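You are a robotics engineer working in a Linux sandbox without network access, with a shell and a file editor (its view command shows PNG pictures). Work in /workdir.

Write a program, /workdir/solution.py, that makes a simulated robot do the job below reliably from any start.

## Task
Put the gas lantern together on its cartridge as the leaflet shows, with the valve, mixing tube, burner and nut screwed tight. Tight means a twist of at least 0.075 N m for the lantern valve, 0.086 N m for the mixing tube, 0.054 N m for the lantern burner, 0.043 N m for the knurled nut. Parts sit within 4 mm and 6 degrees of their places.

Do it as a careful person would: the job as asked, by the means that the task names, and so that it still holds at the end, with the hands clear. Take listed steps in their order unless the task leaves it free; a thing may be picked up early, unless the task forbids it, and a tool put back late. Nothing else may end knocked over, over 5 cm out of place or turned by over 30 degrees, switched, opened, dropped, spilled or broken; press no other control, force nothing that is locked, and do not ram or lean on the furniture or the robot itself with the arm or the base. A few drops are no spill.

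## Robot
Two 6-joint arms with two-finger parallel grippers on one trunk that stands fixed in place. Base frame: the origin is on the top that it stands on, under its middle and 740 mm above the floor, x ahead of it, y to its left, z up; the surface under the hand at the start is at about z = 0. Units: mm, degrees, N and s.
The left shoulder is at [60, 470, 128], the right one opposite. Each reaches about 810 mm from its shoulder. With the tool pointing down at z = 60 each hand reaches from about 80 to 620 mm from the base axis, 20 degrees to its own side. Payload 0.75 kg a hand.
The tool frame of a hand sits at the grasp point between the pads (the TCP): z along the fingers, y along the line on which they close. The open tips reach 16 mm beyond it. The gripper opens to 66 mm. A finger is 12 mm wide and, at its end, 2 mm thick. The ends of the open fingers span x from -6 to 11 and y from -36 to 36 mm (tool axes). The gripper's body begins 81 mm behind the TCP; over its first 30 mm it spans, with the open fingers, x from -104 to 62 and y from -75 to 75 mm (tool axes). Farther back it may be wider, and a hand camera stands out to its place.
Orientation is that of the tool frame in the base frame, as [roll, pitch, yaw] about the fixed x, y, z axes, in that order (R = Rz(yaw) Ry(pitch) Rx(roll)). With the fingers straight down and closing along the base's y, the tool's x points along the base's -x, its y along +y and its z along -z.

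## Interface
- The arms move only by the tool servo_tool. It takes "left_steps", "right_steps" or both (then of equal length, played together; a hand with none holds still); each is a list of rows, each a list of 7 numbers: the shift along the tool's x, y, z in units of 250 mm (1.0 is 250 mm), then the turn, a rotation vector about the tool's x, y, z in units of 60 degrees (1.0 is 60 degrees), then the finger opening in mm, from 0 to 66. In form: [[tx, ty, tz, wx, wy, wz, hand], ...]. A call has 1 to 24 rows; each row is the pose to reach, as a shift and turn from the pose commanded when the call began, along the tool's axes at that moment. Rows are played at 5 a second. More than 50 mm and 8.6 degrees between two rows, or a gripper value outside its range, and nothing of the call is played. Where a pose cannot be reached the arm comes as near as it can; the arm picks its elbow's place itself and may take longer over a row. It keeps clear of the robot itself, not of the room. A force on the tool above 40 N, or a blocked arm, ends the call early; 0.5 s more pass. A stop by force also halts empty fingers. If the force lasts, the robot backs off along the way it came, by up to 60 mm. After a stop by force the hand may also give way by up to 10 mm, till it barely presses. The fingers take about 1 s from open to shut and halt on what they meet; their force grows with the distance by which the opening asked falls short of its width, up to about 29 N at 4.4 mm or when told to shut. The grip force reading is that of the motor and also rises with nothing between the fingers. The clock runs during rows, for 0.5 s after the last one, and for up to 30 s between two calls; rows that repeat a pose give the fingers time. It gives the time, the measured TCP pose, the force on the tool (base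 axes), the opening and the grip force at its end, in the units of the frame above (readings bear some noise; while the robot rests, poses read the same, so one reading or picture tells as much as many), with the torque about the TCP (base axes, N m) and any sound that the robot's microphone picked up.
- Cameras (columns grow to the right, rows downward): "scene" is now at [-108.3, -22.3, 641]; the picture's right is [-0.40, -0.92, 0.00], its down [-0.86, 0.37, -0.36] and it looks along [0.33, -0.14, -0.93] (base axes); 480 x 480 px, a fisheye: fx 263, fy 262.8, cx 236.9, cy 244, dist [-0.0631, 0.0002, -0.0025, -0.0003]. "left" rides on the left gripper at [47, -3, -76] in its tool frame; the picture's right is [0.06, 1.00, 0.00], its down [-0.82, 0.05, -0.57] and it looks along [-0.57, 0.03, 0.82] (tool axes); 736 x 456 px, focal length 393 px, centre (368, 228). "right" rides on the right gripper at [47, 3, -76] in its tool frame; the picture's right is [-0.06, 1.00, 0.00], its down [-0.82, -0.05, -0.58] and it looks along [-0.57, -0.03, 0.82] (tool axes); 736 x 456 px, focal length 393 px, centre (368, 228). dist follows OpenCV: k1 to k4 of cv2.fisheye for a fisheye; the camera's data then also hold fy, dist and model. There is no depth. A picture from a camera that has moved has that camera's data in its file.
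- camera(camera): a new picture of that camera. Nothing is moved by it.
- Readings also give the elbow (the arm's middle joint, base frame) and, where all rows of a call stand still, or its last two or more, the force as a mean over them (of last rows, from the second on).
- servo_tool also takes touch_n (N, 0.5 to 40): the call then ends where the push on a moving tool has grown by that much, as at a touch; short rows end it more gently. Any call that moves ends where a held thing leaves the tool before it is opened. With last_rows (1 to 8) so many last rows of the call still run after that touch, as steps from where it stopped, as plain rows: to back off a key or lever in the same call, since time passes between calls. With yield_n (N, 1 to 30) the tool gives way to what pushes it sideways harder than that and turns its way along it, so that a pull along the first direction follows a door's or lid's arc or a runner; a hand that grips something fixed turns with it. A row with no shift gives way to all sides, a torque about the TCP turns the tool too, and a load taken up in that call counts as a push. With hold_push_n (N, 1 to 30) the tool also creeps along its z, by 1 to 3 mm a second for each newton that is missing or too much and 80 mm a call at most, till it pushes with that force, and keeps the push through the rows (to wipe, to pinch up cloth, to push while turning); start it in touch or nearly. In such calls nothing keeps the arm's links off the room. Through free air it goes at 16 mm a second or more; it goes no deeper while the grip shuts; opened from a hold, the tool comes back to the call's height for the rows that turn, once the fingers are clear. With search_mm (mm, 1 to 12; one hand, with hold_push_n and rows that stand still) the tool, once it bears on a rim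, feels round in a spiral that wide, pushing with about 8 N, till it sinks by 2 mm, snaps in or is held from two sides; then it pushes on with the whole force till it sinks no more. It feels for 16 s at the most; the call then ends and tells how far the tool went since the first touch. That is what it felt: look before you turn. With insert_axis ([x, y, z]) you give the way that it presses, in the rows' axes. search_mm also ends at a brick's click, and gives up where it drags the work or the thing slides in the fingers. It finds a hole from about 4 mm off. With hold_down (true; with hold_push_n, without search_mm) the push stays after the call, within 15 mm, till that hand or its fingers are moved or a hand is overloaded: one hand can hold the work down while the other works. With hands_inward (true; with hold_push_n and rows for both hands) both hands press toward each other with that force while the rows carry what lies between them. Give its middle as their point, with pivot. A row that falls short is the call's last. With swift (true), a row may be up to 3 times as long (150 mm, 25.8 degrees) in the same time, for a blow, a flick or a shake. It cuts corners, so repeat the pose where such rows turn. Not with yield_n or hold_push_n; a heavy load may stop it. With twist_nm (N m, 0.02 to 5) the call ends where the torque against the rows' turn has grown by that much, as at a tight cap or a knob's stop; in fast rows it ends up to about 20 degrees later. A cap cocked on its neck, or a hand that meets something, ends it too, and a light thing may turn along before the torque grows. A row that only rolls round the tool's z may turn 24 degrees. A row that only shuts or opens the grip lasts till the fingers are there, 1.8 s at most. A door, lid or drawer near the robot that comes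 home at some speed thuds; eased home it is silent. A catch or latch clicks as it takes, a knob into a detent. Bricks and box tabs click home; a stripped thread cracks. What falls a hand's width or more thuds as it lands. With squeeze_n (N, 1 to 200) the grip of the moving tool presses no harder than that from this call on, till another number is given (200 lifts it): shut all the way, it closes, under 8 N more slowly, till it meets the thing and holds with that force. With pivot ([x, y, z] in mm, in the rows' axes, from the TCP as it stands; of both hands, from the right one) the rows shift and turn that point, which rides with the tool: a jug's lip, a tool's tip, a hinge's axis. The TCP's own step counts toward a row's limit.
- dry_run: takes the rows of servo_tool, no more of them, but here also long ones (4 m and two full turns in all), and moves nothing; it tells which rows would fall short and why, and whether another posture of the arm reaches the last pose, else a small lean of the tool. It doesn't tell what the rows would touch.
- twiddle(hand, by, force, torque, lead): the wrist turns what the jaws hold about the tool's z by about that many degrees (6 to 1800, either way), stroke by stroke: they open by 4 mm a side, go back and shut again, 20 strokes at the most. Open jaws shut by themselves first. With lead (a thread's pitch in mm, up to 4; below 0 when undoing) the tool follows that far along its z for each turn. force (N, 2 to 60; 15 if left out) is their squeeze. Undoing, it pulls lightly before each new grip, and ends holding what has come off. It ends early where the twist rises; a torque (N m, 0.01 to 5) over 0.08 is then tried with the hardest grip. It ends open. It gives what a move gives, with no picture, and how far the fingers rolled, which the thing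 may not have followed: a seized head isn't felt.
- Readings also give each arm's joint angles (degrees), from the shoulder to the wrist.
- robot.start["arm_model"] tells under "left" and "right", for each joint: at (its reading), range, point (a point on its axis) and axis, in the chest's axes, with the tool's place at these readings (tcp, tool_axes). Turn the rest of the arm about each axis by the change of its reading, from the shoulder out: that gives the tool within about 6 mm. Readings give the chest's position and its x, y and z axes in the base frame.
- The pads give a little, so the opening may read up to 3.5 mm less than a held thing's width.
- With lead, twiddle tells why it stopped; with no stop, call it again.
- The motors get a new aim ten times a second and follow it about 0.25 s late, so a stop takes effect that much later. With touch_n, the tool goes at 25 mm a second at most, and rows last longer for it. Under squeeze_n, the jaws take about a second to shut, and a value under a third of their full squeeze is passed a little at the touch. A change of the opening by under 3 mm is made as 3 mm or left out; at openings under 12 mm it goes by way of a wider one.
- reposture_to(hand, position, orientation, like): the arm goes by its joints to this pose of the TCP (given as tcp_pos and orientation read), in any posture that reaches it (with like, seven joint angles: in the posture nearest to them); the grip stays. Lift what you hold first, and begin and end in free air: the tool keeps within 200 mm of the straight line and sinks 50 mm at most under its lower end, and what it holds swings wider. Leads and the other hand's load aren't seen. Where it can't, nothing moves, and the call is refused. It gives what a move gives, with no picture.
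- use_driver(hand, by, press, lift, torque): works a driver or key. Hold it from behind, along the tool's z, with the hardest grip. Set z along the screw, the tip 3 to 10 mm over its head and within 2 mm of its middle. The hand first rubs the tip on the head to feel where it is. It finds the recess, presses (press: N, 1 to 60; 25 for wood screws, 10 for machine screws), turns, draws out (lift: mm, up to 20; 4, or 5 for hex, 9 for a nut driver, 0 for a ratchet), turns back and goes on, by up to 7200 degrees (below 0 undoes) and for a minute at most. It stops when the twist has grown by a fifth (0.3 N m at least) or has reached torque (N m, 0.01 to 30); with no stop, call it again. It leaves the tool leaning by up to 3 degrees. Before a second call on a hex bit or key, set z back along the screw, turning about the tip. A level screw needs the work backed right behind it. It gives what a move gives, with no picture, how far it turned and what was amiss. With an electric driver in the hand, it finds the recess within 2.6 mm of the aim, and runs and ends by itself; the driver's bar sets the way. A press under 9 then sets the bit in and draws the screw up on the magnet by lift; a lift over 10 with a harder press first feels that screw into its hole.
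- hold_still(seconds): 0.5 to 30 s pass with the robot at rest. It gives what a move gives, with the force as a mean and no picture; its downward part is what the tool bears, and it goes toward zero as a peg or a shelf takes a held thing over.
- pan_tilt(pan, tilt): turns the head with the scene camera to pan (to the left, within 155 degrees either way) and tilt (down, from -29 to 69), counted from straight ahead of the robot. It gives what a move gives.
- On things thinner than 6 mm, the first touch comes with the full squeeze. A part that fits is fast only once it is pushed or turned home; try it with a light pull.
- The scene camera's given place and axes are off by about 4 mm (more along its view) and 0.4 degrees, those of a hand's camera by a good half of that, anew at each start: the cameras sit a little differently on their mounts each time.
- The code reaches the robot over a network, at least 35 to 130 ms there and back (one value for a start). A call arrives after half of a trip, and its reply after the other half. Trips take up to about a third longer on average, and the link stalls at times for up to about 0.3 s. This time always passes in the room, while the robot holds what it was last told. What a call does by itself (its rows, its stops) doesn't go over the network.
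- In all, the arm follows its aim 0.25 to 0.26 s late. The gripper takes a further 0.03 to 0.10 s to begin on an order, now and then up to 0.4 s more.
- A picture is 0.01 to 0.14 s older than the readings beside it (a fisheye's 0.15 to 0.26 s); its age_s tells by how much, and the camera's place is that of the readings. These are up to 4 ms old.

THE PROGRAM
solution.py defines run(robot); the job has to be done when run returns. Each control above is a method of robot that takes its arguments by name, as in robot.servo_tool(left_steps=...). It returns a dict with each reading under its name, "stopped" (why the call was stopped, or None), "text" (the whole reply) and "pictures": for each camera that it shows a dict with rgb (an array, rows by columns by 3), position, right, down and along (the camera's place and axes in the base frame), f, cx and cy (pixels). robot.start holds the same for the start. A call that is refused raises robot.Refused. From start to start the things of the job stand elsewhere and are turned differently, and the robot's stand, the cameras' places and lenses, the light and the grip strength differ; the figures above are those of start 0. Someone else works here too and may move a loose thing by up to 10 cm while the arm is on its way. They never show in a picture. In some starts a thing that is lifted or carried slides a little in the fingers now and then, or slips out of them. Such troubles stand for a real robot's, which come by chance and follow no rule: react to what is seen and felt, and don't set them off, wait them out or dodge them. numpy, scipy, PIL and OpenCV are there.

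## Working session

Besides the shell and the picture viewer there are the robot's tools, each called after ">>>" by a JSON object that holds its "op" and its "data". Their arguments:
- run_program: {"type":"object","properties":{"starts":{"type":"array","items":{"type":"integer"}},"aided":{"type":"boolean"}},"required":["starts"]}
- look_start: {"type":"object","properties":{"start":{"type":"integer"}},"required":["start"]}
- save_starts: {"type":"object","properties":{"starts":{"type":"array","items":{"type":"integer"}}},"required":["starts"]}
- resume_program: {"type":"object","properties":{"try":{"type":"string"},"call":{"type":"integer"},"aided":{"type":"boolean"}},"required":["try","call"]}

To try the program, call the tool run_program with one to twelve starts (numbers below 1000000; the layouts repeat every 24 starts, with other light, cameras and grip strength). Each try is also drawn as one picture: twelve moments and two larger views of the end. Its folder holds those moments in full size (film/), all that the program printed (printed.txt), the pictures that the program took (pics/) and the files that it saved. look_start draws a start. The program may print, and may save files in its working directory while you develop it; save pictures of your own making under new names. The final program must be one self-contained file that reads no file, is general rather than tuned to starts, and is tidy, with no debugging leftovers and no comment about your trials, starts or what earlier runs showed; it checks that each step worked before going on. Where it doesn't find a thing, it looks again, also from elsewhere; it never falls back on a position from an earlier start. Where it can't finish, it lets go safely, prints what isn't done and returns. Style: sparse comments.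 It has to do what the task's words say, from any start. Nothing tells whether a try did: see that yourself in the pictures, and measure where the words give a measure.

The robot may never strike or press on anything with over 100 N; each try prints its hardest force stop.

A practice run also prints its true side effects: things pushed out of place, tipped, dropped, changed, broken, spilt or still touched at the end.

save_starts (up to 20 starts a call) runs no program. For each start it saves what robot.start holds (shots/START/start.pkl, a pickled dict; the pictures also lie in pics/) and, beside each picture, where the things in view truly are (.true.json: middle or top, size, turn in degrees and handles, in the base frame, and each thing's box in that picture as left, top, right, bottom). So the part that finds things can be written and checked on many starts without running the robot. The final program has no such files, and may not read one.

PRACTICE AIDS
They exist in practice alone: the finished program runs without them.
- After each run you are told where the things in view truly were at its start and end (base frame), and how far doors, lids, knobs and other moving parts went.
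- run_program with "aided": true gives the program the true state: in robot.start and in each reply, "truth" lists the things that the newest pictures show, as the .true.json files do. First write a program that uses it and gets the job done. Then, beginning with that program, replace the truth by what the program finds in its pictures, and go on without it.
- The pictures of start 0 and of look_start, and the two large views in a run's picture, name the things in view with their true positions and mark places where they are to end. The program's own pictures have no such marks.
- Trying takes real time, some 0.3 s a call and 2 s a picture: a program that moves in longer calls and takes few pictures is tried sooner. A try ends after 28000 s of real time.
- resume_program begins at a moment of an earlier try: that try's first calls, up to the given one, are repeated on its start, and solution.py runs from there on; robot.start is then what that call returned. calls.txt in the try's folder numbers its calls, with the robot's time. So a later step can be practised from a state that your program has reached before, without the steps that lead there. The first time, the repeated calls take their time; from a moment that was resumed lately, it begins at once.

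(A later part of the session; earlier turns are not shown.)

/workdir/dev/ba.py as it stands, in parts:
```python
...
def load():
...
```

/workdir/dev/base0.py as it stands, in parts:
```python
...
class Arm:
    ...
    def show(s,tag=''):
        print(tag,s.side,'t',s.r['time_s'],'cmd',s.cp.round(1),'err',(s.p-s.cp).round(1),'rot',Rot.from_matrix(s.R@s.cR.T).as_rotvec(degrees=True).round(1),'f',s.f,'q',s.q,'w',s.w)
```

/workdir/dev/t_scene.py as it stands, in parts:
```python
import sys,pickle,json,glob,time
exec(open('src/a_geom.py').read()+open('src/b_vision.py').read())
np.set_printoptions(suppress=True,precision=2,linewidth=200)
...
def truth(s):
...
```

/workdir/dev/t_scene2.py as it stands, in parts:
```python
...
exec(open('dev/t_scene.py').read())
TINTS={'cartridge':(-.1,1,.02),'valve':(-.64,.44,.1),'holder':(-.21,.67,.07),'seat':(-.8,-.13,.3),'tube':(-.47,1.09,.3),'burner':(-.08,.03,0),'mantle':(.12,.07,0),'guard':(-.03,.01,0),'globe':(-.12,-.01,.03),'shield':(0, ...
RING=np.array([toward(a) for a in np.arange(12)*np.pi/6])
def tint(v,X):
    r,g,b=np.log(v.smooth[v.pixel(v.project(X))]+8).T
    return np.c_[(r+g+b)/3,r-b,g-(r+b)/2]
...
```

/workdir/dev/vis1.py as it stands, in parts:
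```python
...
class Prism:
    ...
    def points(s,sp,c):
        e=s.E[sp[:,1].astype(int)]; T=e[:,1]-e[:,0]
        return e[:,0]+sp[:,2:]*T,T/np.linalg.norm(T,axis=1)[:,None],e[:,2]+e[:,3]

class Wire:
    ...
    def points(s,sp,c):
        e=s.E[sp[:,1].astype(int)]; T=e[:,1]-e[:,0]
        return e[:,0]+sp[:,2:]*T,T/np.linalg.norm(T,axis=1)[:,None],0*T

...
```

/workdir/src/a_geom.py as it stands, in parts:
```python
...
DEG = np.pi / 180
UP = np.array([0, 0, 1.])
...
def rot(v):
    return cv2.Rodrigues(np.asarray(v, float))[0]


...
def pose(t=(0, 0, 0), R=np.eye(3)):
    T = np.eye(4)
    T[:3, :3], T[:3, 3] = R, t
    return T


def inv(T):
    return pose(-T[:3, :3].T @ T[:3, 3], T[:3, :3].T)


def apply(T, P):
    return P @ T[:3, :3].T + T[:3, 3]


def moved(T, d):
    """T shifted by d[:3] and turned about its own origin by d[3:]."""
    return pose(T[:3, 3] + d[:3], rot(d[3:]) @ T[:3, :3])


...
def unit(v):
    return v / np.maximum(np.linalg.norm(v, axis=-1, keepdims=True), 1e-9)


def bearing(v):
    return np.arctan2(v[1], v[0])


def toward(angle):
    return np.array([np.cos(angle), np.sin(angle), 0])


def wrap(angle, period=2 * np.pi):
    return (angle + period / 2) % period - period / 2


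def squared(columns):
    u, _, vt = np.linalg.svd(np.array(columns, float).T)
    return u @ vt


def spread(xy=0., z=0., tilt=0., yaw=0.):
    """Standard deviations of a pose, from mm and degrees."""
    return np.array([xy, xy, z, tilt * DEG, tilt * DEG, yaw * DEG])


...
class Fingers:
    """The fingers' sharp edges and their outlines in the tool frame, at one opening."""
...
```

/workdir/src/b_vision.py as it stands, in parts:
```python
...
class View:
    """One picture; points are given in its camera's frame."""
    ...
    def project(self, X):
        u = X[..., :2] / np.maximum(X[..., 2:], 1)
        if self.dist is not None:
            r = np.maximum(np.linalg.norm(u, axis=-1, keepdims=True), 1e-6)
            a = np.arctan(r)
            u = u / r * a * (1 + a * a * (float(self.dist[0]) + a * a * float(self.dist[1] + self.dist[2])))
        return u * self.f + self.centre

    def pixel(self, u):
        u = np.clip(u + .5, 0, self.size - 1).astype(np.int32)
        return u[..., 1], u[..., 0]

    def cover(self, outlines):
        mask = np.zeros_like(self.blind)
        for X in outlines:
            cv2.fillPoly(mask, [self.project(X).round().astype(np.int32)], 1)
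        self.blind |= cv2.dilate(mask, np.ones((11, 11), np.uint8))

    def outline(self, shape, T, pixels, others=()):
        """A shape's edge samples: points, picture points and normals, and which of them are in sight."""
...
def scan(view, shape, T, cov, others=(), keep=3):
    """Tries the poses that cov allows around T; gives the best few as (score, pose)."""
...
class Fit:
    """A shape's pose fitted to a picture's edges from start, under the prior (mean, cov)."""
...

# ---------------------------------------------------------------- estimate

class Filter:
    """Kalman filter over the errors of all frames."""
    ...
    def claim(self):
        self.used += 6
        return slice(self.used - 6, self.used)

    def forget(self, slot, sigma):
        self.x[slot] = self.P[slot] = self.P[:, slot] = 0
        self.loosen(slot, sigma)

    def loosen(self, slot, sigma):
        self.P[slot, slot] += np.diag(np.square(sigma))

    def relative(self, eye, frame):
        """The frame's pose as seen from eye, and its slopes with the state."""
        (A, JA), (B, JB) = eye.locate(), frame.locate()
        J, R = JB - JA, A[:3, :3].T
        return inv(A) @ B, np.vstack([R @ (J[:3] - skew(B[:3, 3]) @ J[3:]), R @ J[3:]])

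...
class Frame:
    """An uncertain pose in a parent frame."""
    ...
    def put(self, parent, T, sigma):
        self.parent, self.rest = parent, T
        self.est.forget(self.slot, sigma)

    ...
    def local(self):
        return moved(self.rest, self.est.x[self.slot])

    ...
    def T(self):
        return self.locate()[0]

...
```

View /workdir/pics/a.png

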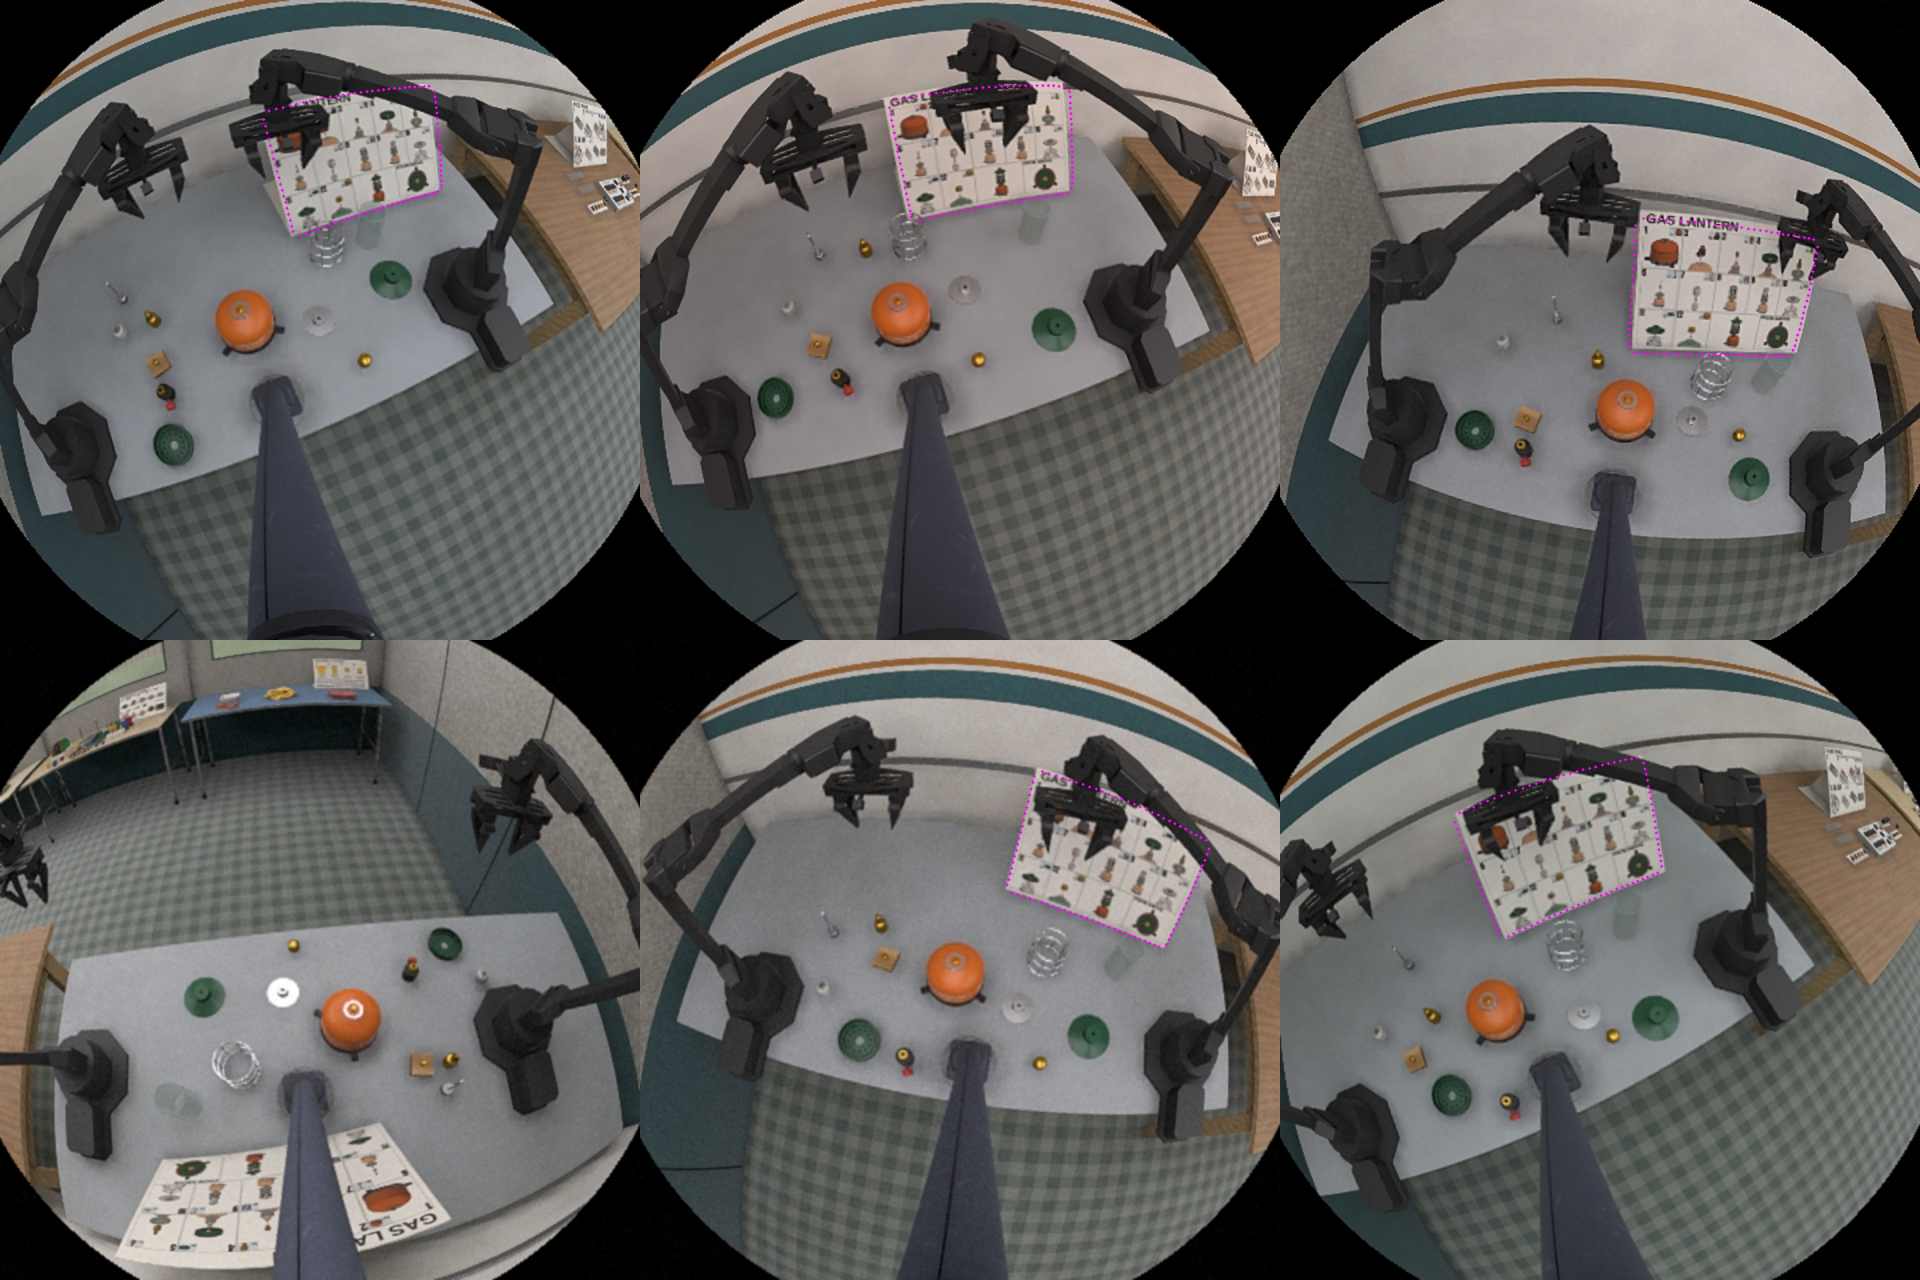

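```bash
cd /workdir; cat > dev/t_leaf2.py <<'E'
import sys; A=sys.argv[1:]; sys.argv=sys.argv[:1]
exec(open('dev/t_scene.py').read())
sys.path.insert(0,'dev'); from vis0 import montage
def find_leaflet(view, table):
    grey = np.log(view.smooth.mean(2) + 8)
    pale = (grey > table[0] + .15).astype(np.float32)
    printed = cv2.morphologyEx(grey, cv2.MORPH_BLACKHAT, np.ones((5, 5), np.uint8)) > .1
    paper = pale * (cv2.blur(printed * cv2.blur(pale, (9, 9)), (21, 21)) > .04)
    on = np.array([(x, .5 * z, z) for x in np.linspace(-198, 198, 9) for z in (12, 60, 130, 200)])
    off = np.array([(x, -14, 0) for x in np.linspace(-200, 200, 9)]
                   + [(x, .5 * z, z) for x in (-224, 224) for z in range(0, 200, 40)])
    best = (0, None)
    for step, span in ((20, 700), (5, 25)):
        mid = np.zeros(3) if best[1] is None else best[1][:3, 3]
        spots = mid + np.mgrid[-span:span:step, -span:span:step, :1].reshape(3, -1).T
        spots = spots[paper[view.pixel(view.project(apply(inv(view.given), spots + 30 * UP)))] >= 0]
        yaws = np.arange(0, 360, 8) if best[1] is None else bearing(best[1][:, 0]) / DEG + np.arange(-8, 9, 2)
        for yaw in yaws * DEG:
            R = rot(yaw * UP)
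            facing = spots[unit(spots) @ R[:, 1] > .4]
            if not len(facing): continue
            value = paper[view.pixel(view.project(apply(inv(view.given), facing[:, None] + np.vstack([on, off]) @ R.T)))]
            score = value[:, :len(on)].mean(1) - value[:, len(on):].mean(1)
            if score.max() > best[0]:
                best = (score.max(), pose(facing[np.argmax(score)], R))
    return best,paper
ims=[]
for s in range(24):
    D=pickle.load(open(f'shots/{s}/start.pkl','rb')); v=View(D['pictures']['scene']); W=inv(v.given)
    g=np.array([(x,y,0) for x in range(0,400,15) for y in range(-400,400,15)],float)
    table=[np.median(np.log(v.smooth.mean(2)+8)[v.pixel(v.project(apply(W,g)))])]
    t=[t for t in json.load(open(f'shots/{s}/pics/000_scene.true.json'))['things'] if 'leaf' in t['name']]
    t0=time.time(); (sc,T),paper=find_leaflet(v,table); c=apply(T,np.array([0,96,0.]))
    print(s,'%.2f %.1fs'%(sc,time.time()-t0),(c[:2]-t[0]['centre'][:2],round(wrap(bearing(T[:,0])-t[0]['yaw']*DEG)/DEG)) if t else (c,bearing(T[:,0])/DEG))
E
python3 dev/t_leaf2.py
```

```text
0 0.62 0.5s (array([ 47.94, -12.65]), 1)
1 0.68 0.5s (array([ 9.28, 14.08]), 16)
2 0.48 0.4s (array([ 52.1 , -80.65]), -40)
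3 0.59 0.5s (array([33.47, -9.97]), 6)
4 0.59 0.4s (array([10.14, 17.  ]), -24)
5 0.61 0.5s (array([16.,  2.]), 1)
6 0.64 0.4s (array([17.3 , 26.33]), -16)
7 0.51 0.5s (array([ 39.9 , -25.04]), 12)
8 0.53 0.4s (array([ 74.68, -58.59]), -46)
9 0.64 0.5s (array([-1., -7.]), -1)
10 0.56 0.4s (array([-209.54,   73.33,    0.  ]), np.float64(100.0))
11 0.72 0.5s (array([23.77, -5.7 ]), 2)
12 0.75 0.4s (array([16., -5.]), 0)
13 0.47 0.5s (array([-24.35,  82.9 ]), -46)
14 0.69 0.4s (array([-4.33, 20.57]), -29)
15 0.53 0.5s (array([ 9.28, 16.92]), -17)
16 0.61 0.4s (array([  4.15, -23.22]), -12)
17 0.42 0.5s (array([  30.04, -179.9 ]), -105)
18 0.61 0.4s (array([16.21, 13.83]), 16)
19 0.64 0.5s (array([-6.06, -0.35]), 4)
20 0.58 0.4s (array([-5.93, 12.36]), 3)
21 0.78 0.5s (array([ 8.77, -1.3 ]), -2)
22 0.64 0.4s (array([24.3 , 54.67]), 13)
23 0.53 0.4s (array([ 24.28, -25.46]), -13)
```

```bash
cd /workdir; cat > dev/t_leaf3.py <<'E'
import sys; A=sys.argv[1:]; sys.argv=sys.argv[:1]
exec(open('dev/t_scene.py').read())
sys.path.insert(0,'dev'); from vis0 import montage
def find_leaflet(view, table):
    grey = np.log(view.smooth.mean(2) + 8) - table[0]
    pale, bare = (grey > .17).astype(np.float32), (np.abs(grey + .15) < .3).astype(np.float32)
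    pale = cv2.morphologyEx(pale, cv2.MORPH_CLOSE, np.ones((5, 5), np.uint8))
    rim = [(x, 0, 0, 1) for x in np.linspace(-195, 195, 11)] + [(s * 210, v, -s, 0) for s in (1, -1) for v in range(15, 200, 30)]
    x, v, dx, dv = np.array(rim, float).T
    best = (0, None)
    for step, span, turn, margin in ((14, 650, 4, 14), (3, 24, 1, 6)):
        inner, outer = (np.c_[x + k * dx, (v + k * dv) * .45, np.maximum(v + k * dv, 0) * .89] for k in (margin, -margin))
        mid = np.zeros(3) if best[1] is None else best[1][:3, 3]
        spots = mid + np.mgrid[-span:span:step, -span:span:step, :1].reshape(3, -1).T
        yaws = np.arange(0, 360, turn) if best[1] is None else bearing(best[1][:, 0]) / DEG + np.arange(-5, 6)
        best = (0, best[1])
        for yaw in yaws * DEG:
            R = rot(yaw * UP)
            facing = spots[unit(spots) @ R[:, 1] > .4]
            if not len(facing): continue
            a, b = (view.pixel(view.project(apply(inv(view.given), facing[:, None] + P @ R.T))) for P in (inner, outer))
            score = (pale[a] * bare[b]).mean(1)
            if score.max() > best[0]:
                best = (score.max(), pose(facing[np.argmax(score)], R))
    return best,pale
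ims=[]
for s in range(24):
    D=pickle.load(open(f'shots/{s}/start.pkl','rb')); v=View(D['pictures']['scene']); W=inv(v.given)
    g=np.array([(x,y,0) for x in range(0,400,15) for y in range(-400,400,15)],float)
    table=[np.median(np.log(v.smooth.mean(2)+8)[v.pixel(v.project(apply(W,g)))])]
    t=[t for t in json.load(open(f'shots/{s}/pics/000_scene.true.json'))['things'] if 'leaf' in t['name']]
    t0=time.time(); (sc,T),paper=find_leaflet(v,table); c=apply(T,np.array([0,96,0.]))
    print(s,'%.2f %.1fs'%(sc,time.time()-t0),(c[:2]-t[0]['centre'][:2],round(wrap(bearing(T[:,0])-t[0]['yaw']*DEG)/DEG)) if t else (c,bearing(T[:,0])/DEG))
E
python3 dev/t_leaf3.py
```

```text
0 0.80 1.5s (array([4., 8.]), -1)
1 0.92 1.5s (array([ 0.82, -9.98]), -1)
2 0.96 1.2s (array([4.24, 0.68]), 1)
3 0.88 1.4s (array([1., 2.]), 0)
4 0.96 1.1s (array([-0.72, -5.7 ]), -1)
5 0.92 1.1s (array([4.99, 8.32]), 0)
6 0.88 1.4s (array([5.87, 3.98]), -1)
7 0.96 1.5s (array([-6., -6.]), 0)
8 0.96 1.1s (array([-6.46,  0.33]), 0)
9 0.92 1.2s (array([-14.,   2.]), -1)
10 0.76 1.5s (array([-190.47,   65.97,    0.  ]), np.float64(96.0))
11 0.96 1.2s (array([ 5.28, -4.7 ]), -1)
12 0.80 1.5s (array([0., 9.]), 0)
13 0.96 1.3s (array([-6.72,  6.7 ]), -1)
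14 1.00 1.5s (array([ 2.47, -1.03]), 1)
15 0.92 1.2s (array([ 0.82, -2.02]), 0)
16 0.92 1.4s (array([ 1.94, -9.35]), 0)
17 0.84 1.4s (array([ 8.87, -6.98]), 0)
18 0.84 1.5s (array([ 5.77, -4.3 ]), 0)
19 0.96 1.3s (array([ 0.28, -3.7 ]), -1)
20 0.92 1.5s (array([-0.37,  6.37]), 0)
21 0.92 1.5s (array([  9.63, -11.63]), -1)
22 0.84 1.5s (array([6.63, 5.37]), 0)
23 0.72 1.4s (array([ 4.87, -2.02]), 0)
```

```bash
cd /workdir; python3 - <<'E'
s=open('src/b_vision.py').read()
s=s.replace('''# ---------------------------------------------------------------- estimate
''','''# Brightness, red against blue and green of each part, relative to the table.
TINTS = {
    'cartridge': (-.1, 1, .02), 'valve': (-.64, .44, .1), 'holder': (-.21, .67, .07), 'seat': (-.8, -.13, .3),
    'tube': (-.47, 1.09, .3), 'burner': (-.08, .03, 0), 'mantle': (.12, .07, 0), 'guard': (-.03, .01, 0),
    'globe': (-.12, -.01, .03), 'shield': (0, .04, 0), 'hood': (-.71, -.13, .3), 'nut': (-.29, 1.06, .3),
}
CIRCLE = np.array([toward(a) for a in np.arange(12) * np.pi / 6])


def off_colour(view, name, T, table):
    """How badly the colours in and around a part at T suit that part standing on the table."""
    shape, wanted = SHAPES[name], np.array(TINTS[name])
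    around = np.median(view.tint(apply(T, CIRCLE * (shape.radius + 14))), 0)
    inside = view.tint(apply(T, CIRCLE * shape.radius / 2 + UP * min(shape.height / 2, 15))).mean(0)
    z = np.r_[(inside - around - wanted) / (np.array([.1, .025, .012]) + .18 * np.abs(wanted) + .03 * abs(wanted[1])),
              (around - table) / [.2, .12 if name == 'cartridge' else .03, .02]]
    return np.log1p(z @ z / 6)


def find_leaflet(view, table):
    """The pose of the middle of the leaflet's foot, y pointing to its back; None if it isn't seen."""
    grey = np.log(view.smooth.mean(2) + 8) - table[0]
    pale = cv2.morphologyEx((grey > .17).astype(np.uint8), cv2.MORPH_CLOSE, np.ones((5, 5), np.uint8))
    bare = np.abs(grey + .15) < .3
    x, v, dx, dv = np.array([(x, 0, 0, 1) for x in np.linspace(-195, 195, 11)]
                            + [(s * 210, v, -s, 0) for s in (1, -1) for v in range(15, 200, 30)]).T
    best = np.eye(4)
    for step, span, turns, margin in ((14, 650, np.arange(0, 360, 4), 14), (3, 24, np.arange(-5, 6), 6)):
        rims = [np.c_[x + k * dx, (v + k * dv) * .45, np.maximum(v + k * dv, 0) * .89] for k in (margin, -margin)]
        spots = best[:3, 3] + np.mgrid[-span:span:step, -span:span:step, :1].reshape(3, -1).T
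        top = 0
        for R in [rot(turn * DEG * UP) @ best[:3, :3] for turn in turns]:
            facing = spots[unit(spots) @ R[:, 1] > .4]
            inner, outer = (view.pixel(view.project(apply(inv(view.given), facing[:, None] + rim @ R.T)))
                            for rim in rims)
            score = (pale[inner] * bare[outer]).mean(1)
            if score.max(initial=0) > top:
                top, best = score.max(), pose(facing[np.argmax(score)], R)
    return best if top > .55 else None


# ---------------------------------------------------------------- estimate
''')
s=s.replace('''    def cover(self, outlines):''','''    def tint(self, X):
        r, g, b = np.log(self.smooth[self.pixel(self.project(X))] + 8).T
        return np.c_[(r + g + b) / 3, r - b, g - (r + b) / 2]

    def cover(self, outlines):''')
open('src/b_vision.py','w').write(s)
E
cat > src/c_arm.py <<'E'


# ---------------------------------------------------------------- arms

class Trouble(Exception):
    """A step did not work."""


def hand_axes(heading, lean=0.):
    """Fingers down, the camera looking toward heading; lean tips the fingers that way."""
    return rot(heading * UP) @ rot([0, -lean, 0]) @ np.diag([-1, 1, -1.])


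class Arm:
    """One arm. Joint angles are as read; poses are true ones, as far as the filter knows them."""
    JOINTS = [0, 1, 3, 4, 5, 6]

    def __init__(self, robot, est, side):
        self.robot, self.est, self.side = robot, est, side
        model, chest = robot.start['arm_model'][side], np.array(robot.start['chest position'])
        self.zero = np.radians(model['at'])[self.JOINTS]
        self.points, self.axes = np.array(model['point'])[self.JOINTS] + chest, unit(np.array(model['axis'])[self.JOINTS])
        self.home = pose(model['tcp'] + chest, squared(model['tool_axes']))
        self.low, self.high = np.radians(model['range'])[self.JOINTS].T + np.array([[3 * DEG], [-3 * DEG]])
        self.low[2] = 22 * DEG
        self.shoulder = self.points[1]
        self.base = Frame(est, sigma=np.array([6, 2, 1, .1 * DEG, .2 * DEG, 0]))
        self.slot = est.claim()
        est.forget(self.slot, np.array([.6, .6, .6, 1.5, 2.5, 3]) * DEG)
        self.tool = Frame(est, self)
        self.held = None
        self.read(robot.start)
        self.aim, self.opening = self.q + self.friction(self.q)[0], min(self.width, 66.)
        mount = inv(self.chain(self.q)[0]) @ View(robot.start['pictures'][side]).given
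        self.eye = Frame(est, self.tool, mount, spread(2, 2.5, .25, .25))

    def chain(self, q):
        """The nominal tool pose, and a point and the direction of each joint's axis."""
        R, t, P, A = np.eye(3), np.zeros(3), np.zeros((6, 3)), np.zeros((6, 3))
        for j in range(6):
            P[j], A[j] = R @ self.points[j] + t, R @ self.axes[j]
            R = R @ rot(self.axes[j] * (q[j] - self.zero[j]))
            t = P[j] - R @ self.points[j]
        return pose(t, R) @ self.home, P, A

    def slopes(self, q):
        T, P, A = self.chain(q)
        return T, np.c_[np.cross(A, T[:3, 3] - P), A].T

    def locate(self):
        B, J = self.base.locate()
        T, P, A = self.chain(self.q + self.est.x[self.slot])
        A = A @ B[:3, :3].T
        J[:, self.slot] = np.c_[np.cross(apply(B, P), A), A].T
        return B @ T, J

    def at(self, q):
        return self.base.local @ self.chain(q + self.est.x[self.slot])[0]

    def solve(self, T, seed=None):
        """The joint angles that put the tool at T, or None."""
        T, offsets = inv(self.base.local) @ T, self.est.x[self.slot]
        if seed is None:
            waist = -bearing(T[:3, 3] - 200 * T[:3, 2] - self.shoulder)
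            seed = np.r_[waist, np.radians([10, 80, 0, 90]), wrap(bearing(-T[:3, 0]) + waist)]
        q = seed.copy()
        for _ in range(14):
            now, J = self.slopes(q + offsets)
            miss = gap(T, now)
            if np.abs(miss * [1, 1, 1, 300, 300, 300]).max() < .02:
                return q
            step = np.linalg.lstsq(J, miss, rcond=None)[0]
            q = np.clip(q + step / max(1, np.abs(step).max() / .5), self.low, self.high)
        return None

    def radial(self, point):
        return bearing(point - self.shoulder)

    def read(self, reply):
        """Takes in a reply; the tool's pose sharpens the rounded joint angles."""
        self.reply, self.width = reply, reply[self.side + '_gripper_width']
        roll, pitch, yaw = np.radians(reply[self.side + '_orientation'])
        told = pose(reply[self.side + '_tcp_pos'], rot([0, 0, yaw]) @ rot([0, pitch, 0]) @ rot([roll, 0, 0]))
        q = np.radians(reply[self.side + '_joint angles'])[self.JOINTS]
        T, J = self.slopes(q)
        weight = 1 / spread(.1, .1, .04, .04)
        self.q = q + np.linalg.lstsq(np.vstack([J * weight[:, None], np.eye(6) / (.035 * DEG)]),
                                     np.r_[gap(told, T) * weight, np.zeros(6)], rcond=None)[0]
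        self.est.forget(self.tool.slot, spread(.12, .15, .035, .035))

    def friction(self, q):
        """Middle and half width of the band by which each joint trails its command."""
        reach = np.linalg.norm((self.chain(q)[1][4] - self.shoulder)[:2])
        return (np.array([0, .45 - .0037 * reach, -.38, 0, 0, 0]) * DEG,
                np.array([.08, .22 + .0019 * reach, .17, .13, .06, .12]) * DEG)

    def send(self, aims, opening=None, **options):
        """Commands the joints along aims; tells why the arm stopped early, if it did."""
        if opening is not None:
            self.opening = float(np.clip(opening, 0, 66))
        rows = []
        for a, b in zip([self.aim] + list(aims), aims):
            d = gap(self.chain(b)[0], self.chain(a)[0])
            n = int(max(np.linalg.norm(d[:3]) / 36, np.linalg.norm(d[3:]) / (7 * DEG),
                        np.abs(b - a)[:5].max() / (5 * DEG))) + 1
            rows += [a + (b - a) * (k + 1) / n for k in range(n)]
        for k in range(0, len(rows), 24):
            back = inv(self.chain(self.aim)[0])
            steps = [gap(back @ self.chain(q)[0], np.eye(4)) for q in rows[k:k + 24]]
            steps = [[*(d[:3] / 250).tolist(), *(d[3:] / (60 * DEG)).tolist(), self.opening] for d in steps]
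            self.read(self.robot.servo_tool(**{self.side + '_steps': steps}, **options))
            self.aim = rows[k:k + 24][-1]
            if self.reply['stopped']:
                self.aim = self.q.copy()
                return self.reply['stopped']
        return None

    def follow(self, path, opening=None, **options):
        """Leads the joints along path, commanding ahead of their friction."""
        begin = last = self.q
        aims = []
        for q in path:
            middle, half = self.friction(q)
            side = np.sign(q - last) * (np.abs(q - last) > .04 * DEG)
            if not aims:
                aims.append(last + self.friction(last)[0] + side * half)
            aims.append(q + middle + side * half)
            begin, last = last, q
        stopped = self.send(aims + aims[-1:], opening, **options)
        if not stopped:
            self.aim = self.aim + .7 * (self.q - last) * (np.abs(last - begin) > .3 * DEG)
        return stopped

    def line(self, T, step=12.):
        """Joint angles along the straight way to T; None if it leaves the arm's range."""
        start, path = self.at(self.q), [self.q]
        d = gap(T, start)
        n = int(max(np.linalg.norm(d[:3]) / step, np.linalg.norm(d[3:]) / (6 * DEG))) + 1
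        for k in range(n):
            path.append(self.solve(moved(start, d * (k + 1) / n), path[-1]))
            if path[-1] is None:
                return None
        return path[1:]

    def glide(self, T, step=12., opening=None, **options):
        path = self.line(T, step)
        if path is None:
            raise Trouble('out of reach')
        return self.follow(path, opening, **options)

    def grip(self, opening, rows=5, **options):
        return self.send([self.aim] * rows, opening, **options)

    def body(self, opening=None):
        """Points that outline the fingers and the hand, in the tool frame."""
        half = (self.opening if opening is None else opening) / 2
        fingers = [(x, s * (half + y), z) for s in (1, -1) for z, xs, y in
                   ((16, (-2, 8), 2), (-2, (-9, 12), 10), (-21, (-16, 17), 19), (-45, (-24, 0, 28), 26),
                    (-65, (-24, 0, 28), 34)) for x in xs]
        rail = [(x, y, z) for x in (-35, 0, 35) for y in range(-75, 76, 25) for z in (-81, -115)]
        spine = [(x, y, z) for x in (-104, -70, 62) for y in (-32, 0, 32) for z in (-81, -115, -150)]
        return np.array(fingers + rail + spine + [(47, 0, -68), (0, 0, -160), (0, 0, -200)], float)
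E
cat > src/d_cell.py <<'E'


# ---------------------------------------------------------------- the table

STANDING = spread(0, .15, .1, 0)
CLEAR_EDGES = {'guard': .3, 'globe': .25, 'burner': .33}


class Part(Frame):
    def __init__(self, est, name):
        super().__init__(est)
        self.name, self.shape, self.found, self.leads = name, SHAPES[name], False, []

    @property
    def foot(self):
        return self.T[:3, 3]


def seen_as(T, sigma):
    """The covariance, in a camera's axes, of deviations in the axes of T."""
    M = np.kron(np.eye(2), T[:3, :3]) * sigma
    return M @ M.T


def fit_noise(shape, T):
    """What a fitted pose may be off by through the shape's model."""
    sight, size = T[:3, 3] * .003, max(2 * shape.radius, shape.height)
    noise = np.diag(np.r_[[.08] * 3, [.12 / size] * 3] ** 2)
    noise[:3, :3] += np.outer(sight, sight)
    return noise


class Cell:
    """The robot and what it knows of the table."""

    def __init__(self, robot):
        self.robot, self.est = robot, Filter()
        self.arms = [Arm(robot, self.est, side) for side in ('left', 'right')]
        self.parts = {name: Part(self.est, name) for name in SHAPES}
        self.cartridge = self.parts['cartridge']
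        self.leaflet = self.table = None

    # ---- looking

    def snap(self, arm):
        view = View(self.robot.camera(camera=arm.side)['pictures'][arm.side])
        doubt = np.trace(self.est.P[arm.slot, arm.slot])
        self.est.loosen(arm.tool.slot, np.r_[[150 * doubt] * 3, [doubt / 2] * 3])
        fingers = Fingers(arm.width)
        T, H = self.est.relative(arm.eye, arm.tool)
        if arm.held is None and arm.width > 15:
            fit = self.best_fit(view, fingers, [(T, H @ self.est.P @ H.T + np.diag(spread(.1, .1, .05, .05) ** 2))])
            if fit and fit.score > .45:
                self.est.absorb(arm.eye, arm.tool, fit, np.diag(spread(.2, .2, .15, .15) ** 2), 40)
        view.cover([apply(inv(arm.eye.local), outline) for outline in fingers.outlines])
        view.maps, view.arm = None, arm
        return view

    def best_fit(self, view, shape, guesses, others=()):
        """The best fit for any of the guesses, each a pose and its covariance."""
        tries = sorted(((score, start, T, cov) for T, cov in guesses
                        for score, start in scan(view, shape, T, cov, others)), key=lambda t: -t[0])
        fits = [Fit(view, shape, start, T, cov, others) for _, start, T, cov in tries[:5]]
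        return max((fit for fit in fits if fit.count >= 20), key=lambda fit: fit.merit, default=None)

    def in_front(self, view, part, T):
        """The known parts that may hide a part at T."""
        back, others = inv(view.arm.eye.T), []
        middle = apply(T, part.shape.height / 2 * UP)
        for other in self.parts.values():
            if other.found and other is not part:
                S = back @ other.T
                centre = apply(S, other.shape.height / 2 * UP)
                sizes = sum(np.hypot(p.shape.radius, p.shape.height / 2) / np.linalg.norm(c)
                            for p, c in ((part, middle), (other, centre)))
                if np.linalg.norm(unit(centre) - unit(middle)) < sizes * 1.2:
                    others.append((other.shape, S))
        return others

    def in_sight(self, view, part, T):
        """The share of a part's edges that the view would show."""
        middle = apply(T, part.shape.height / 2 * UP)
        if middle[2] < 40 or np.abs(view.project(middle) / view.size - .5).max() > .75:
            return 0.
        whole = len(view.outline(part.shape, T, 6)[0])
        return view.outline(part.shape, T, 6, self.in_front(view, part, T))[3].sum() / max(whole, 1)

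    def convincing(self, part, fit):
        return fit is not None and fit.score > CLEAR_EDGES.get(part.name, .4)

    def track(self, view, part, slack=spread(2)):
        """Measures a part near where it is expected; slack is how far it may have moved unseen."""
        eye = view.arm.eye
        T, H = self.est.relative(eye, part)
        noise = fit_noise(part.shape, T)
        fit = self.best_fit(view, part.shape, [(T, H @ self.est.P @ H.T + noise + seen_as(T, slack))],
                            self.in_front(view, part, T))
        if not self.convincing(part, fit):
            return None
        if not self.est.absorb(eye, part, fit, noise, 25):
            self.est.loosen(part.slot, slack + spread(.2, .2, .1))
            self.est.absorb(eye, part, fit, noise)
        return fit

    def discover(self, view, part, spots, reach=14.):
        """Looks for a part standing on the table near any of the spots."""
        eye, guesses = view.arm.eye, []
        sigma = STANDING + spread(reach, yaw=6 * (part.name == 'holder'))
        part.found = False
        for spot in spots:
            for yaw in range(0, 180, 20 if part.name == 'holder' else 180):
                part.put(None, pose(spot, rot(yaw * DEG * UP)), sigma)
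                T, H = self.est.relative(eye, part)
                guesses.append((T, H @ self.est.P @ H.T + fit_noise(part.shape, T)))
        fit = self.best_fit(view, part.shape, guesses)
        if not self.convincing(part, fit) or fit.share < .6 or fit.count < 30:
            return None
        T = eye.T @ fit.T
        if self.occupied(T[:3, 3], part.shape.radius - 5):
            return None
        part.put(None, pose(T[:3, 3] * [1, 1, 0], rot(bearing(T[:, 0]) * UP)), sigma * [2, 2, 1, 1, 1, 1])
        part.found = self.est.absorb(eye, part, fit, fit_noise(part.shape, fit.T), 40)
        return fit if part.found else None

    def occupied(self, spot, radius):
        return any(p.found and p.parent is None and np.linalg.norm((p.foot - spot)[:2]) < p.shape.radius + radius
                   for p in self.parts.values())

    def overview(self, parts):
        """Ranks the places where the scene camera may show each of the parts."""
        view = View(self.robot.camera(camera='scene')['pictures']['scene'])
        back = inv(view.given)
        self.table = np.median(view.tint(apply(back, np.mgrid[0:400:15, -400:400:15, :1].reshape(3, -1).T)), 0)
        if self.leaflet is None:
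            self.leaflet = find_leaflet(view, self.table)
        tiles = [np.array([x, y, 0.]) for x in range(-90, 480, 70) for y in range(-490, 491, 70)]
        for part in parts:
            leads = []
            for tile in tiles:
                for yaw in range(0, 90, 30 if part.name == 'holder' else 90):
                    T = back @ pose(tile, rot(yaw * DEG * UP))
                    leads += [(score - .15 * off_colour(view, part.name, S, self.table), (view.given @ S)[:3, 3] * [1, 1, 0])
                              for score, S in scan(view, part.shape, T, seen_as(back, np.array([17, 16, 0, 0, 0, 0])))]
            part.leads = []
            for score, spot in sorted(leads, key=lambda lead: -lead[0]):
                if all(np.linalg.norm(spot - other) > 28 for _, other in part.leads) and self.room(spot[None] + 12 * UP, []) > 5:
                    part.leads.append((score, spot))

    def survey(self, parts):
        """Looks at the best leads with the hands till the parts are found."""
        for _ in range(24):
            missing = [part for part in parts if not part.found]
            for part in missing:
                part.leads = [(s, spot) for s, spot in part.leads if not self.occupied(spot, part.shape.radius - 8)]
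            missing = [part for part in missing if part.leads]
            if not missing:
                break
            part = max(missing, key=lambda p: p.leads[0][0])
            spot = part.leads[0][1]
            arm = self.nearer(spot)
            tried = part.leads[0]
            if self.face(arm, spot + part.shape.height / 2 * UP, 200 + part.shape.height / 2):
                view = self.snap(arm)
                self.refresh(view)
                for other in sorted(missing, key=lambda p: -p.leads[0][0]):
                    self.check_leads(view, other)
            part.leads = [lead for lead in part.leads if lead is not tried]
        return all(part.found for part in parts)

    def check_leads(self, view, part):
        back = inv(view.arm.eye.T)
        near = [lead for lead in part.leads[:40] if np.linalg.norm(apply(back, lead[1])) < 360
                and self.in_sight(view, part, back @ pose(lead[1])) > .8][:4]
        if near and not self.discover(view, part, [spot for _, spot in near]):
            part.leads = [(score - .1 * any(spot is s for _, s in near), spot) for score, spot in part.leads]
            part.leads.sort(key=lambda lead: -lead[0])

    def refresh(self, view):
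        """Measures the known parts on the table that the view shows well; notes those that are gone."""
        back = inv(view.arm.eye.T)
        for part in self.parts.values():
            if part.found and part.parent is None:
                T = back @ part.T
                if np.linalg.norm(T[:3, 3]) < 380 and self.in_sight(view, part, T) > .6:
                    self.track(view, part)

    def calibrate(self, arm):
        """Looks at the cartridge from several sides to learn the arm's errors."""
        part, seen = self.cartridge, 0
        for spin, lean, opening in ((0, 0, 66), (65, 0, 50), (-65, 0, 40), (0, 22, 60), (30, 10, 66), (-30, 10, 66)):
            if seen == 4 or not (part.found or part.leads):
                break
            spot = part.foot if part.found else part.leads[0][1]
            if not self.face(arm, spot + 60 * UP, 250, [spin], [lean, lean + 15], opening):
                continue
            view = self.snap(arm)
            if (part.found and self.track(view, part)) or self.discover(view, part, [spot]):
                seen += 1
            elif len(part.leads) > 1 and spin < 0:
                part.leads.pop(0)
        if seen < 3:
            raise Trouble('the cartridge was not found')

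    # ---- moving

    def nearer(self, point):
        return min(self.arms, key=lambda arm: np.linalg.norm((point - arm.shoulder)[:2]))

    def obstacles(self, *ignored):
        """Upright cylinders (x, y, radius, foot, top) around everything that stands about."""
        rows = [(*arm.shoulder[:2], radius, 0, top) for arm in self.arms for radius, top in ((100, 45), (60, 165))]
        for part in self.parts.values():
            if part in ignored or any(part is arm.held for arm in self.arms):
                continue
            if part.found:
                x, y, z = part.foot
                steps = STEPS.get(part.name, [(part.shape.radius, part.shape.height)])
                rows += [(x, y, radius, z, z + top) for radius, top in steps]
            elif part.leads:
                rows.append((*part.leads[0][1][:2], part.shape.radius + 12, 0, part.shape.height))
        return rows

    def room(self, P, obstacles):
        """The least distance of the points from the obstacles, the mast and the leaflet."""
        least = np.min(np.hypot(P[:, 0] + .25 * P[:, 2], P[:, 1]) - 42)
        if self.leaflet is not None:
            x, y, z = apply(inv(self.leaflet), P).T
            least = min(least, np.max([np.abs(x) - 218, .45 * z - .89 * y - 8, y - 200, z - 272], 0).min())
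        if obstacles:
            x, y, radius, foot, top = np.array(obstacles).T[:, :, None]
            aside, above = np.hypot(P[:, 0] - x, P[:, 1] - y) - radius, np.maximum(P[:, 2] - top, foot - P[:, 2])
            least = min(least, np.maximum(aside, above).min())
        return least

    def hull(self, arm, opening=None):
        """Points that outline a hand with its load, in the tool frame."""
        if arm.held is None:
            return arm.body(opening)
        shape = arm.held.shape
        load = np.vstack([CIRCLE * shape.radius + z * shape.height * UP for z in (0, .5, 1)] + [[0, 0, 0]])
        return np.vstack([arm.body(arm.width), apply(arm.held.local, load)])

    def travel(self, arm, T, opening=None):
        """Takes the hand to T through free air, by the way that leaves most room."""
        goal = arm.solve(T)
        if goal is None:
            raise Trouble('out of reach')
        for other in self.arms:
            if other is not arm:
                self.park(other)
        hull, obstacles = self.hull(arm, max(arm.opening, opening or 0)), self.obstacles()

        def room(q):
            P = apply(arm.at(q), hull)
            return min(self.room(P, obstacles), P[:, 2].min())

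        def stations(q):
            S, found = arm.at(q), [[]]
            inward = -toward(arm.radial(S[:3, 3]))
            for up, back in ((50, 0), (110, 0), (0, 110), (50, 130), (180, 0), (110, 200)):
                via = arm.solve(pose(up * UP + back * inward) @ S, q)
                if via is not None:
                    found.append([via])
            return found

        def length(path):
            return sum(np.abs(b - a)[:5].max() for a, b in zip(path, path[1:]))

        ends, best = (room(arm.q), room(goal)), (-np.inf, None)
        for path in sorted(([arm.q] + a + b + [goal] for a in stations(arm.q) for b in stations(goal)), key=length):
            way = np.vstack([np.linspace(a, b, int(np.abs(b - a).max() / (3 * DEG)) + 2)[1:] for a, b in zip(path, path[1:])])
            spare = np.inf
            for q in way:
                wanted = min(35, *(end + 60 * np.abs(q - e)[:5].max() for end, e in zip(ends, (arm.q, goal))))
                spare = min(spare, room(q) - wanted)
                if spare < best[0]:
                    break
            if spare > best[0]:
                best = (spare, path)
            if spare > -3:
                break
        path = best[1]
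        ease = goal + (path[-2] - goal) * min(.5, 1.2 * DEG / np.abs(path[-2] - goal).max(initial=1e-6))
        arm.parked = False
        if arm.follow(path[1:-1] + [ease, goal], opening):
            raise Trouble('the arm was stopped on its way')

    def park(self, arm):
        if not arm.parked:
            arm.parked = True
            others = [(other, other.parked) for other in self.arms if other is not arm]
            for other, _ in others:
                other.parked = True
            self.travel(arm, pose(arm.shoulder * [1, 1, 0] + [190, 0, 250], hand_axes(0)))
            for other, parked in others:
                other.parked = parked
            arm.parked = True

    def face(self, arm, point, distance, spins=(0, 40, -40, 80, -80), leans=(0, 15, 30), opening=66):
        """Takes the camera to where it shows a point between the fingers; tells whether there is such a place."""
        hull, obstacles = self.hull(arm, opening), self.obstacles()
        target = arm.eye.local[:3, 3] + distance * np.array([-.42, 0, .91])
        for lean in leans:
            for spin in spins:
                R = hand_axes(arm.radial(point) + spin * DEG, lean * DEG)
                T = pose(point - R @ target, R)
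                if self.room(apply(T, hull), obstacles) > 25 and arm.solve(T) is not None:
                    self.travel(arm, T, opening)
                    return True
        return False


STEPS = {'cartridge': [(76, 10), (57, 62), (42, 78), (18, 86), (5, 95)], 'valve': [(36, 26), (16, 30), (8, 44)],
         'holder': [(31, 12), (7, 25)], 'tube': [(14, 28), (7, 55)], 'burner': [(12, 19), (3, 94)],
         'shield': [(33, 3), (11, 14)], 'hood': [(47, 5), (32, 9), (18, 25)]}
E
sed -i 's/        self.held = None$/        self.held, self.parked = None, False/' src/c_arm.py
cat > src/z_debug.py <<'E'


# ================================================================ debug only
import pickle, time, os
np.set_printoptions(suppress=True, precision=2, linewidth=220)
NAMES={'cartridge':'gas cartridge','valve':'lantern valve','holder':'jet holder','seat':'globe seat','tube':'mixing tube','burner':'lantern burner','mantle':'mesh mantle','guard':'wire guard','globe':'glass globe','shield':'heat shield','hood':'lantern hood','nut':'knurled nut','jet':'gas jet'}
LOGF=open('log.txt','w')
def log(*a):
    print('[%d]'%Spy.n,*a,file=LOGF,flush=True)
class Spy:
    n=0; pic=0; truth={}
    def __init__(s,r): s.r=r; s.start=r.start; s.Refused=r.Refused; s.take(r.start)
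    def take(s,out):
        for t in out.get('truth') or []: Spy.truth[t['name']]=dict(t,call=Spy.n)
    def __getattr__(s,k):
        f=getattr(s.r,k)
        def call(**kw):
            out=f(**kw); Spy.n+=1; s.take(out)
            if k=='camera': Spy.pic+=1
            else:
                extra=[l for l in out['text'].split('\n') if l and l.split(':')[0] not in out]
                if extra or out.get('stopped'): log('   REPLY',k,out.get('stopped'),extra)
            return out
        return call
def tru(name):
    t=Spy.truth.get(NAMES[name]); return t and (t['centre'],t['foot_top_z'],'yaw',t['yaw'],'tilt',t['tilt'],'@',t['call'])
_snap=Cell.snap; _best=Cell.best_fit; _absorb=Filter.absorb
CUR={}
def flush():
    if CUR: cv2.imwrite('v%03d.jpg'%CUR['n'],CUR['im'][...,::-1],[cv2.IMWRITE_JPEG_QUALITY,88]); CUR.clear()
def snap(self,arm):
    flush(); return _snap(self,arm)
def best_fit(self,view,shape,guesses,others=(),**kw):
    t0=time.process_time(); fit=_best(self,view,shape,guesses,others,**kw); name=next((n for n,s in SHAPES.items() if s is shape),'fingers')
    if not CUR: CUR.update(n=Spy.n,im=cv2.resize(np.clip(view.rgb*1.3,0,255).astype(np.uint8),None,fx=2,fy=2,interpolation=cv2.INTER_CUBIC))
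    if fit:
        X,u,_,seen=view.outline(shape,fit.T,4,others)
        for x in (u[seen]+.5)*2-.5: cv2.circle(CUR['im'],(int(x[0]*8),int(x[1]*8)),7,(255,0,255) if fit.score>.4 else (0,255,255),-1,cv2.LINE_AA,3)
        fit.tag='%s score %.2f n %d share %.2f d %.0f (%.1fs)'%(name,fit.score,fit.count,fit.share,np.linalg.norm(fit.T[:3,3]),time.process_time()-t0)
        if name!='fingers': log('   fit',fit.tag)
    else: log('   fit',name,'none')
    return fit
def absorb(self,eye,frame,fit,noise,gate=np.inf):
    T=self.relative(eye,frame)[0]; ok=_absorb(self,eye,frame,fit,noise,gate); d=gap(self.relative(eye,frame)[0],T); R=eye.T[:3,:3]
    if hasattr(frame,'name') or not ok: log('      ->',getattr(frame,'name',fit.tag),ok,'surprise %.1f'%self.surprise,'moved',R@d[:3],R@d[3:]/DEG)
    return ok
Cell.snap=snap; Cell.best_fit=best_fit; Filter.absorb=absorb
def state(c):
    for a in c.arms:
        sd=np.sqrt(np.diag(c.est.P)); k=np.r_[1,1,1,[1/DEG]*3]
        log(a.side,'off',c.est.x[a.slot]/DEG,'sd',sd[a.slot]/DEG,'base',c.est.x[a.base.slot]*k,'eye',c.est.x[a.eye.slot]*k,'sd',sd[a.eye.slot]*k)
    for p in c.parts.values():
        if p.found: log(p.name,p.foot,tru(p.name))
def checkpoint(c,tag):
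    r=c.robot; c.robot=None
    for a in c.arms: a.robot=None; a.reply={k:v for k,v in a.reply.items() if k!='pictures'}
    class P(pickle.Pickler):
        def persistent_id(s,o):
            if isinstance(o,type) and o.__name__ in ('Cell','Job','Arm','Part','Frame','Filter'): return 'c:'+o.__name__
            for n,sh in SHAPES.items():
                if o is sh: return 's:'+n
    with open('cp_%s.pkl'%tag,'wb') as f: P(f).dump((Spy.n,c))
    log('CHECKPOINT',tag); c.robot=r
    for a in c.arms: a.robot=r
def restore(data,robot):
    import io,base64,zlib
    class U(pickle.Unpickler):
        def persistent_load(s,k): return globals()[k[2:]] if k[0]=='c' else SHAPES[k[2:]]
    Spy.n,c=U(io.BytesIO(zlib.decompress(base64.b64decode(data)))).load(); c.robot=robot
    for a in c.arms: a.robot=robot
    return c
E
cat > dev/x1.py <<'E'
def run(robot):
    robot=Spy(robot); c=Cell(robot)
    try:
        for a in c.arms: c.park(a)
        todo=[p for p in c.parts.values() if p.name!='jet']
        c.overview(todo); log('leaflet',c.leaflet[:3,3] if c.leaflet is not None else None,'cpu',time.process_time())
        for a in c.arms: c.calibrate(a); state(c)
        log('survey',c.survey(todo),'cpu',time.process_time()); state(c)
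        checkpoint(c,'survey')
    finally: flush()
E
cat > build.sh <<'E'
#!/bin/bash
cd /workdir; cat src/[a-y]_*.py "$@" > solution.py; python3 -m py_compile solution.py
E
chmod +x build.sh; ./build.sh src/z_debug.py dev/x1.py
```

```text
(no output)
```

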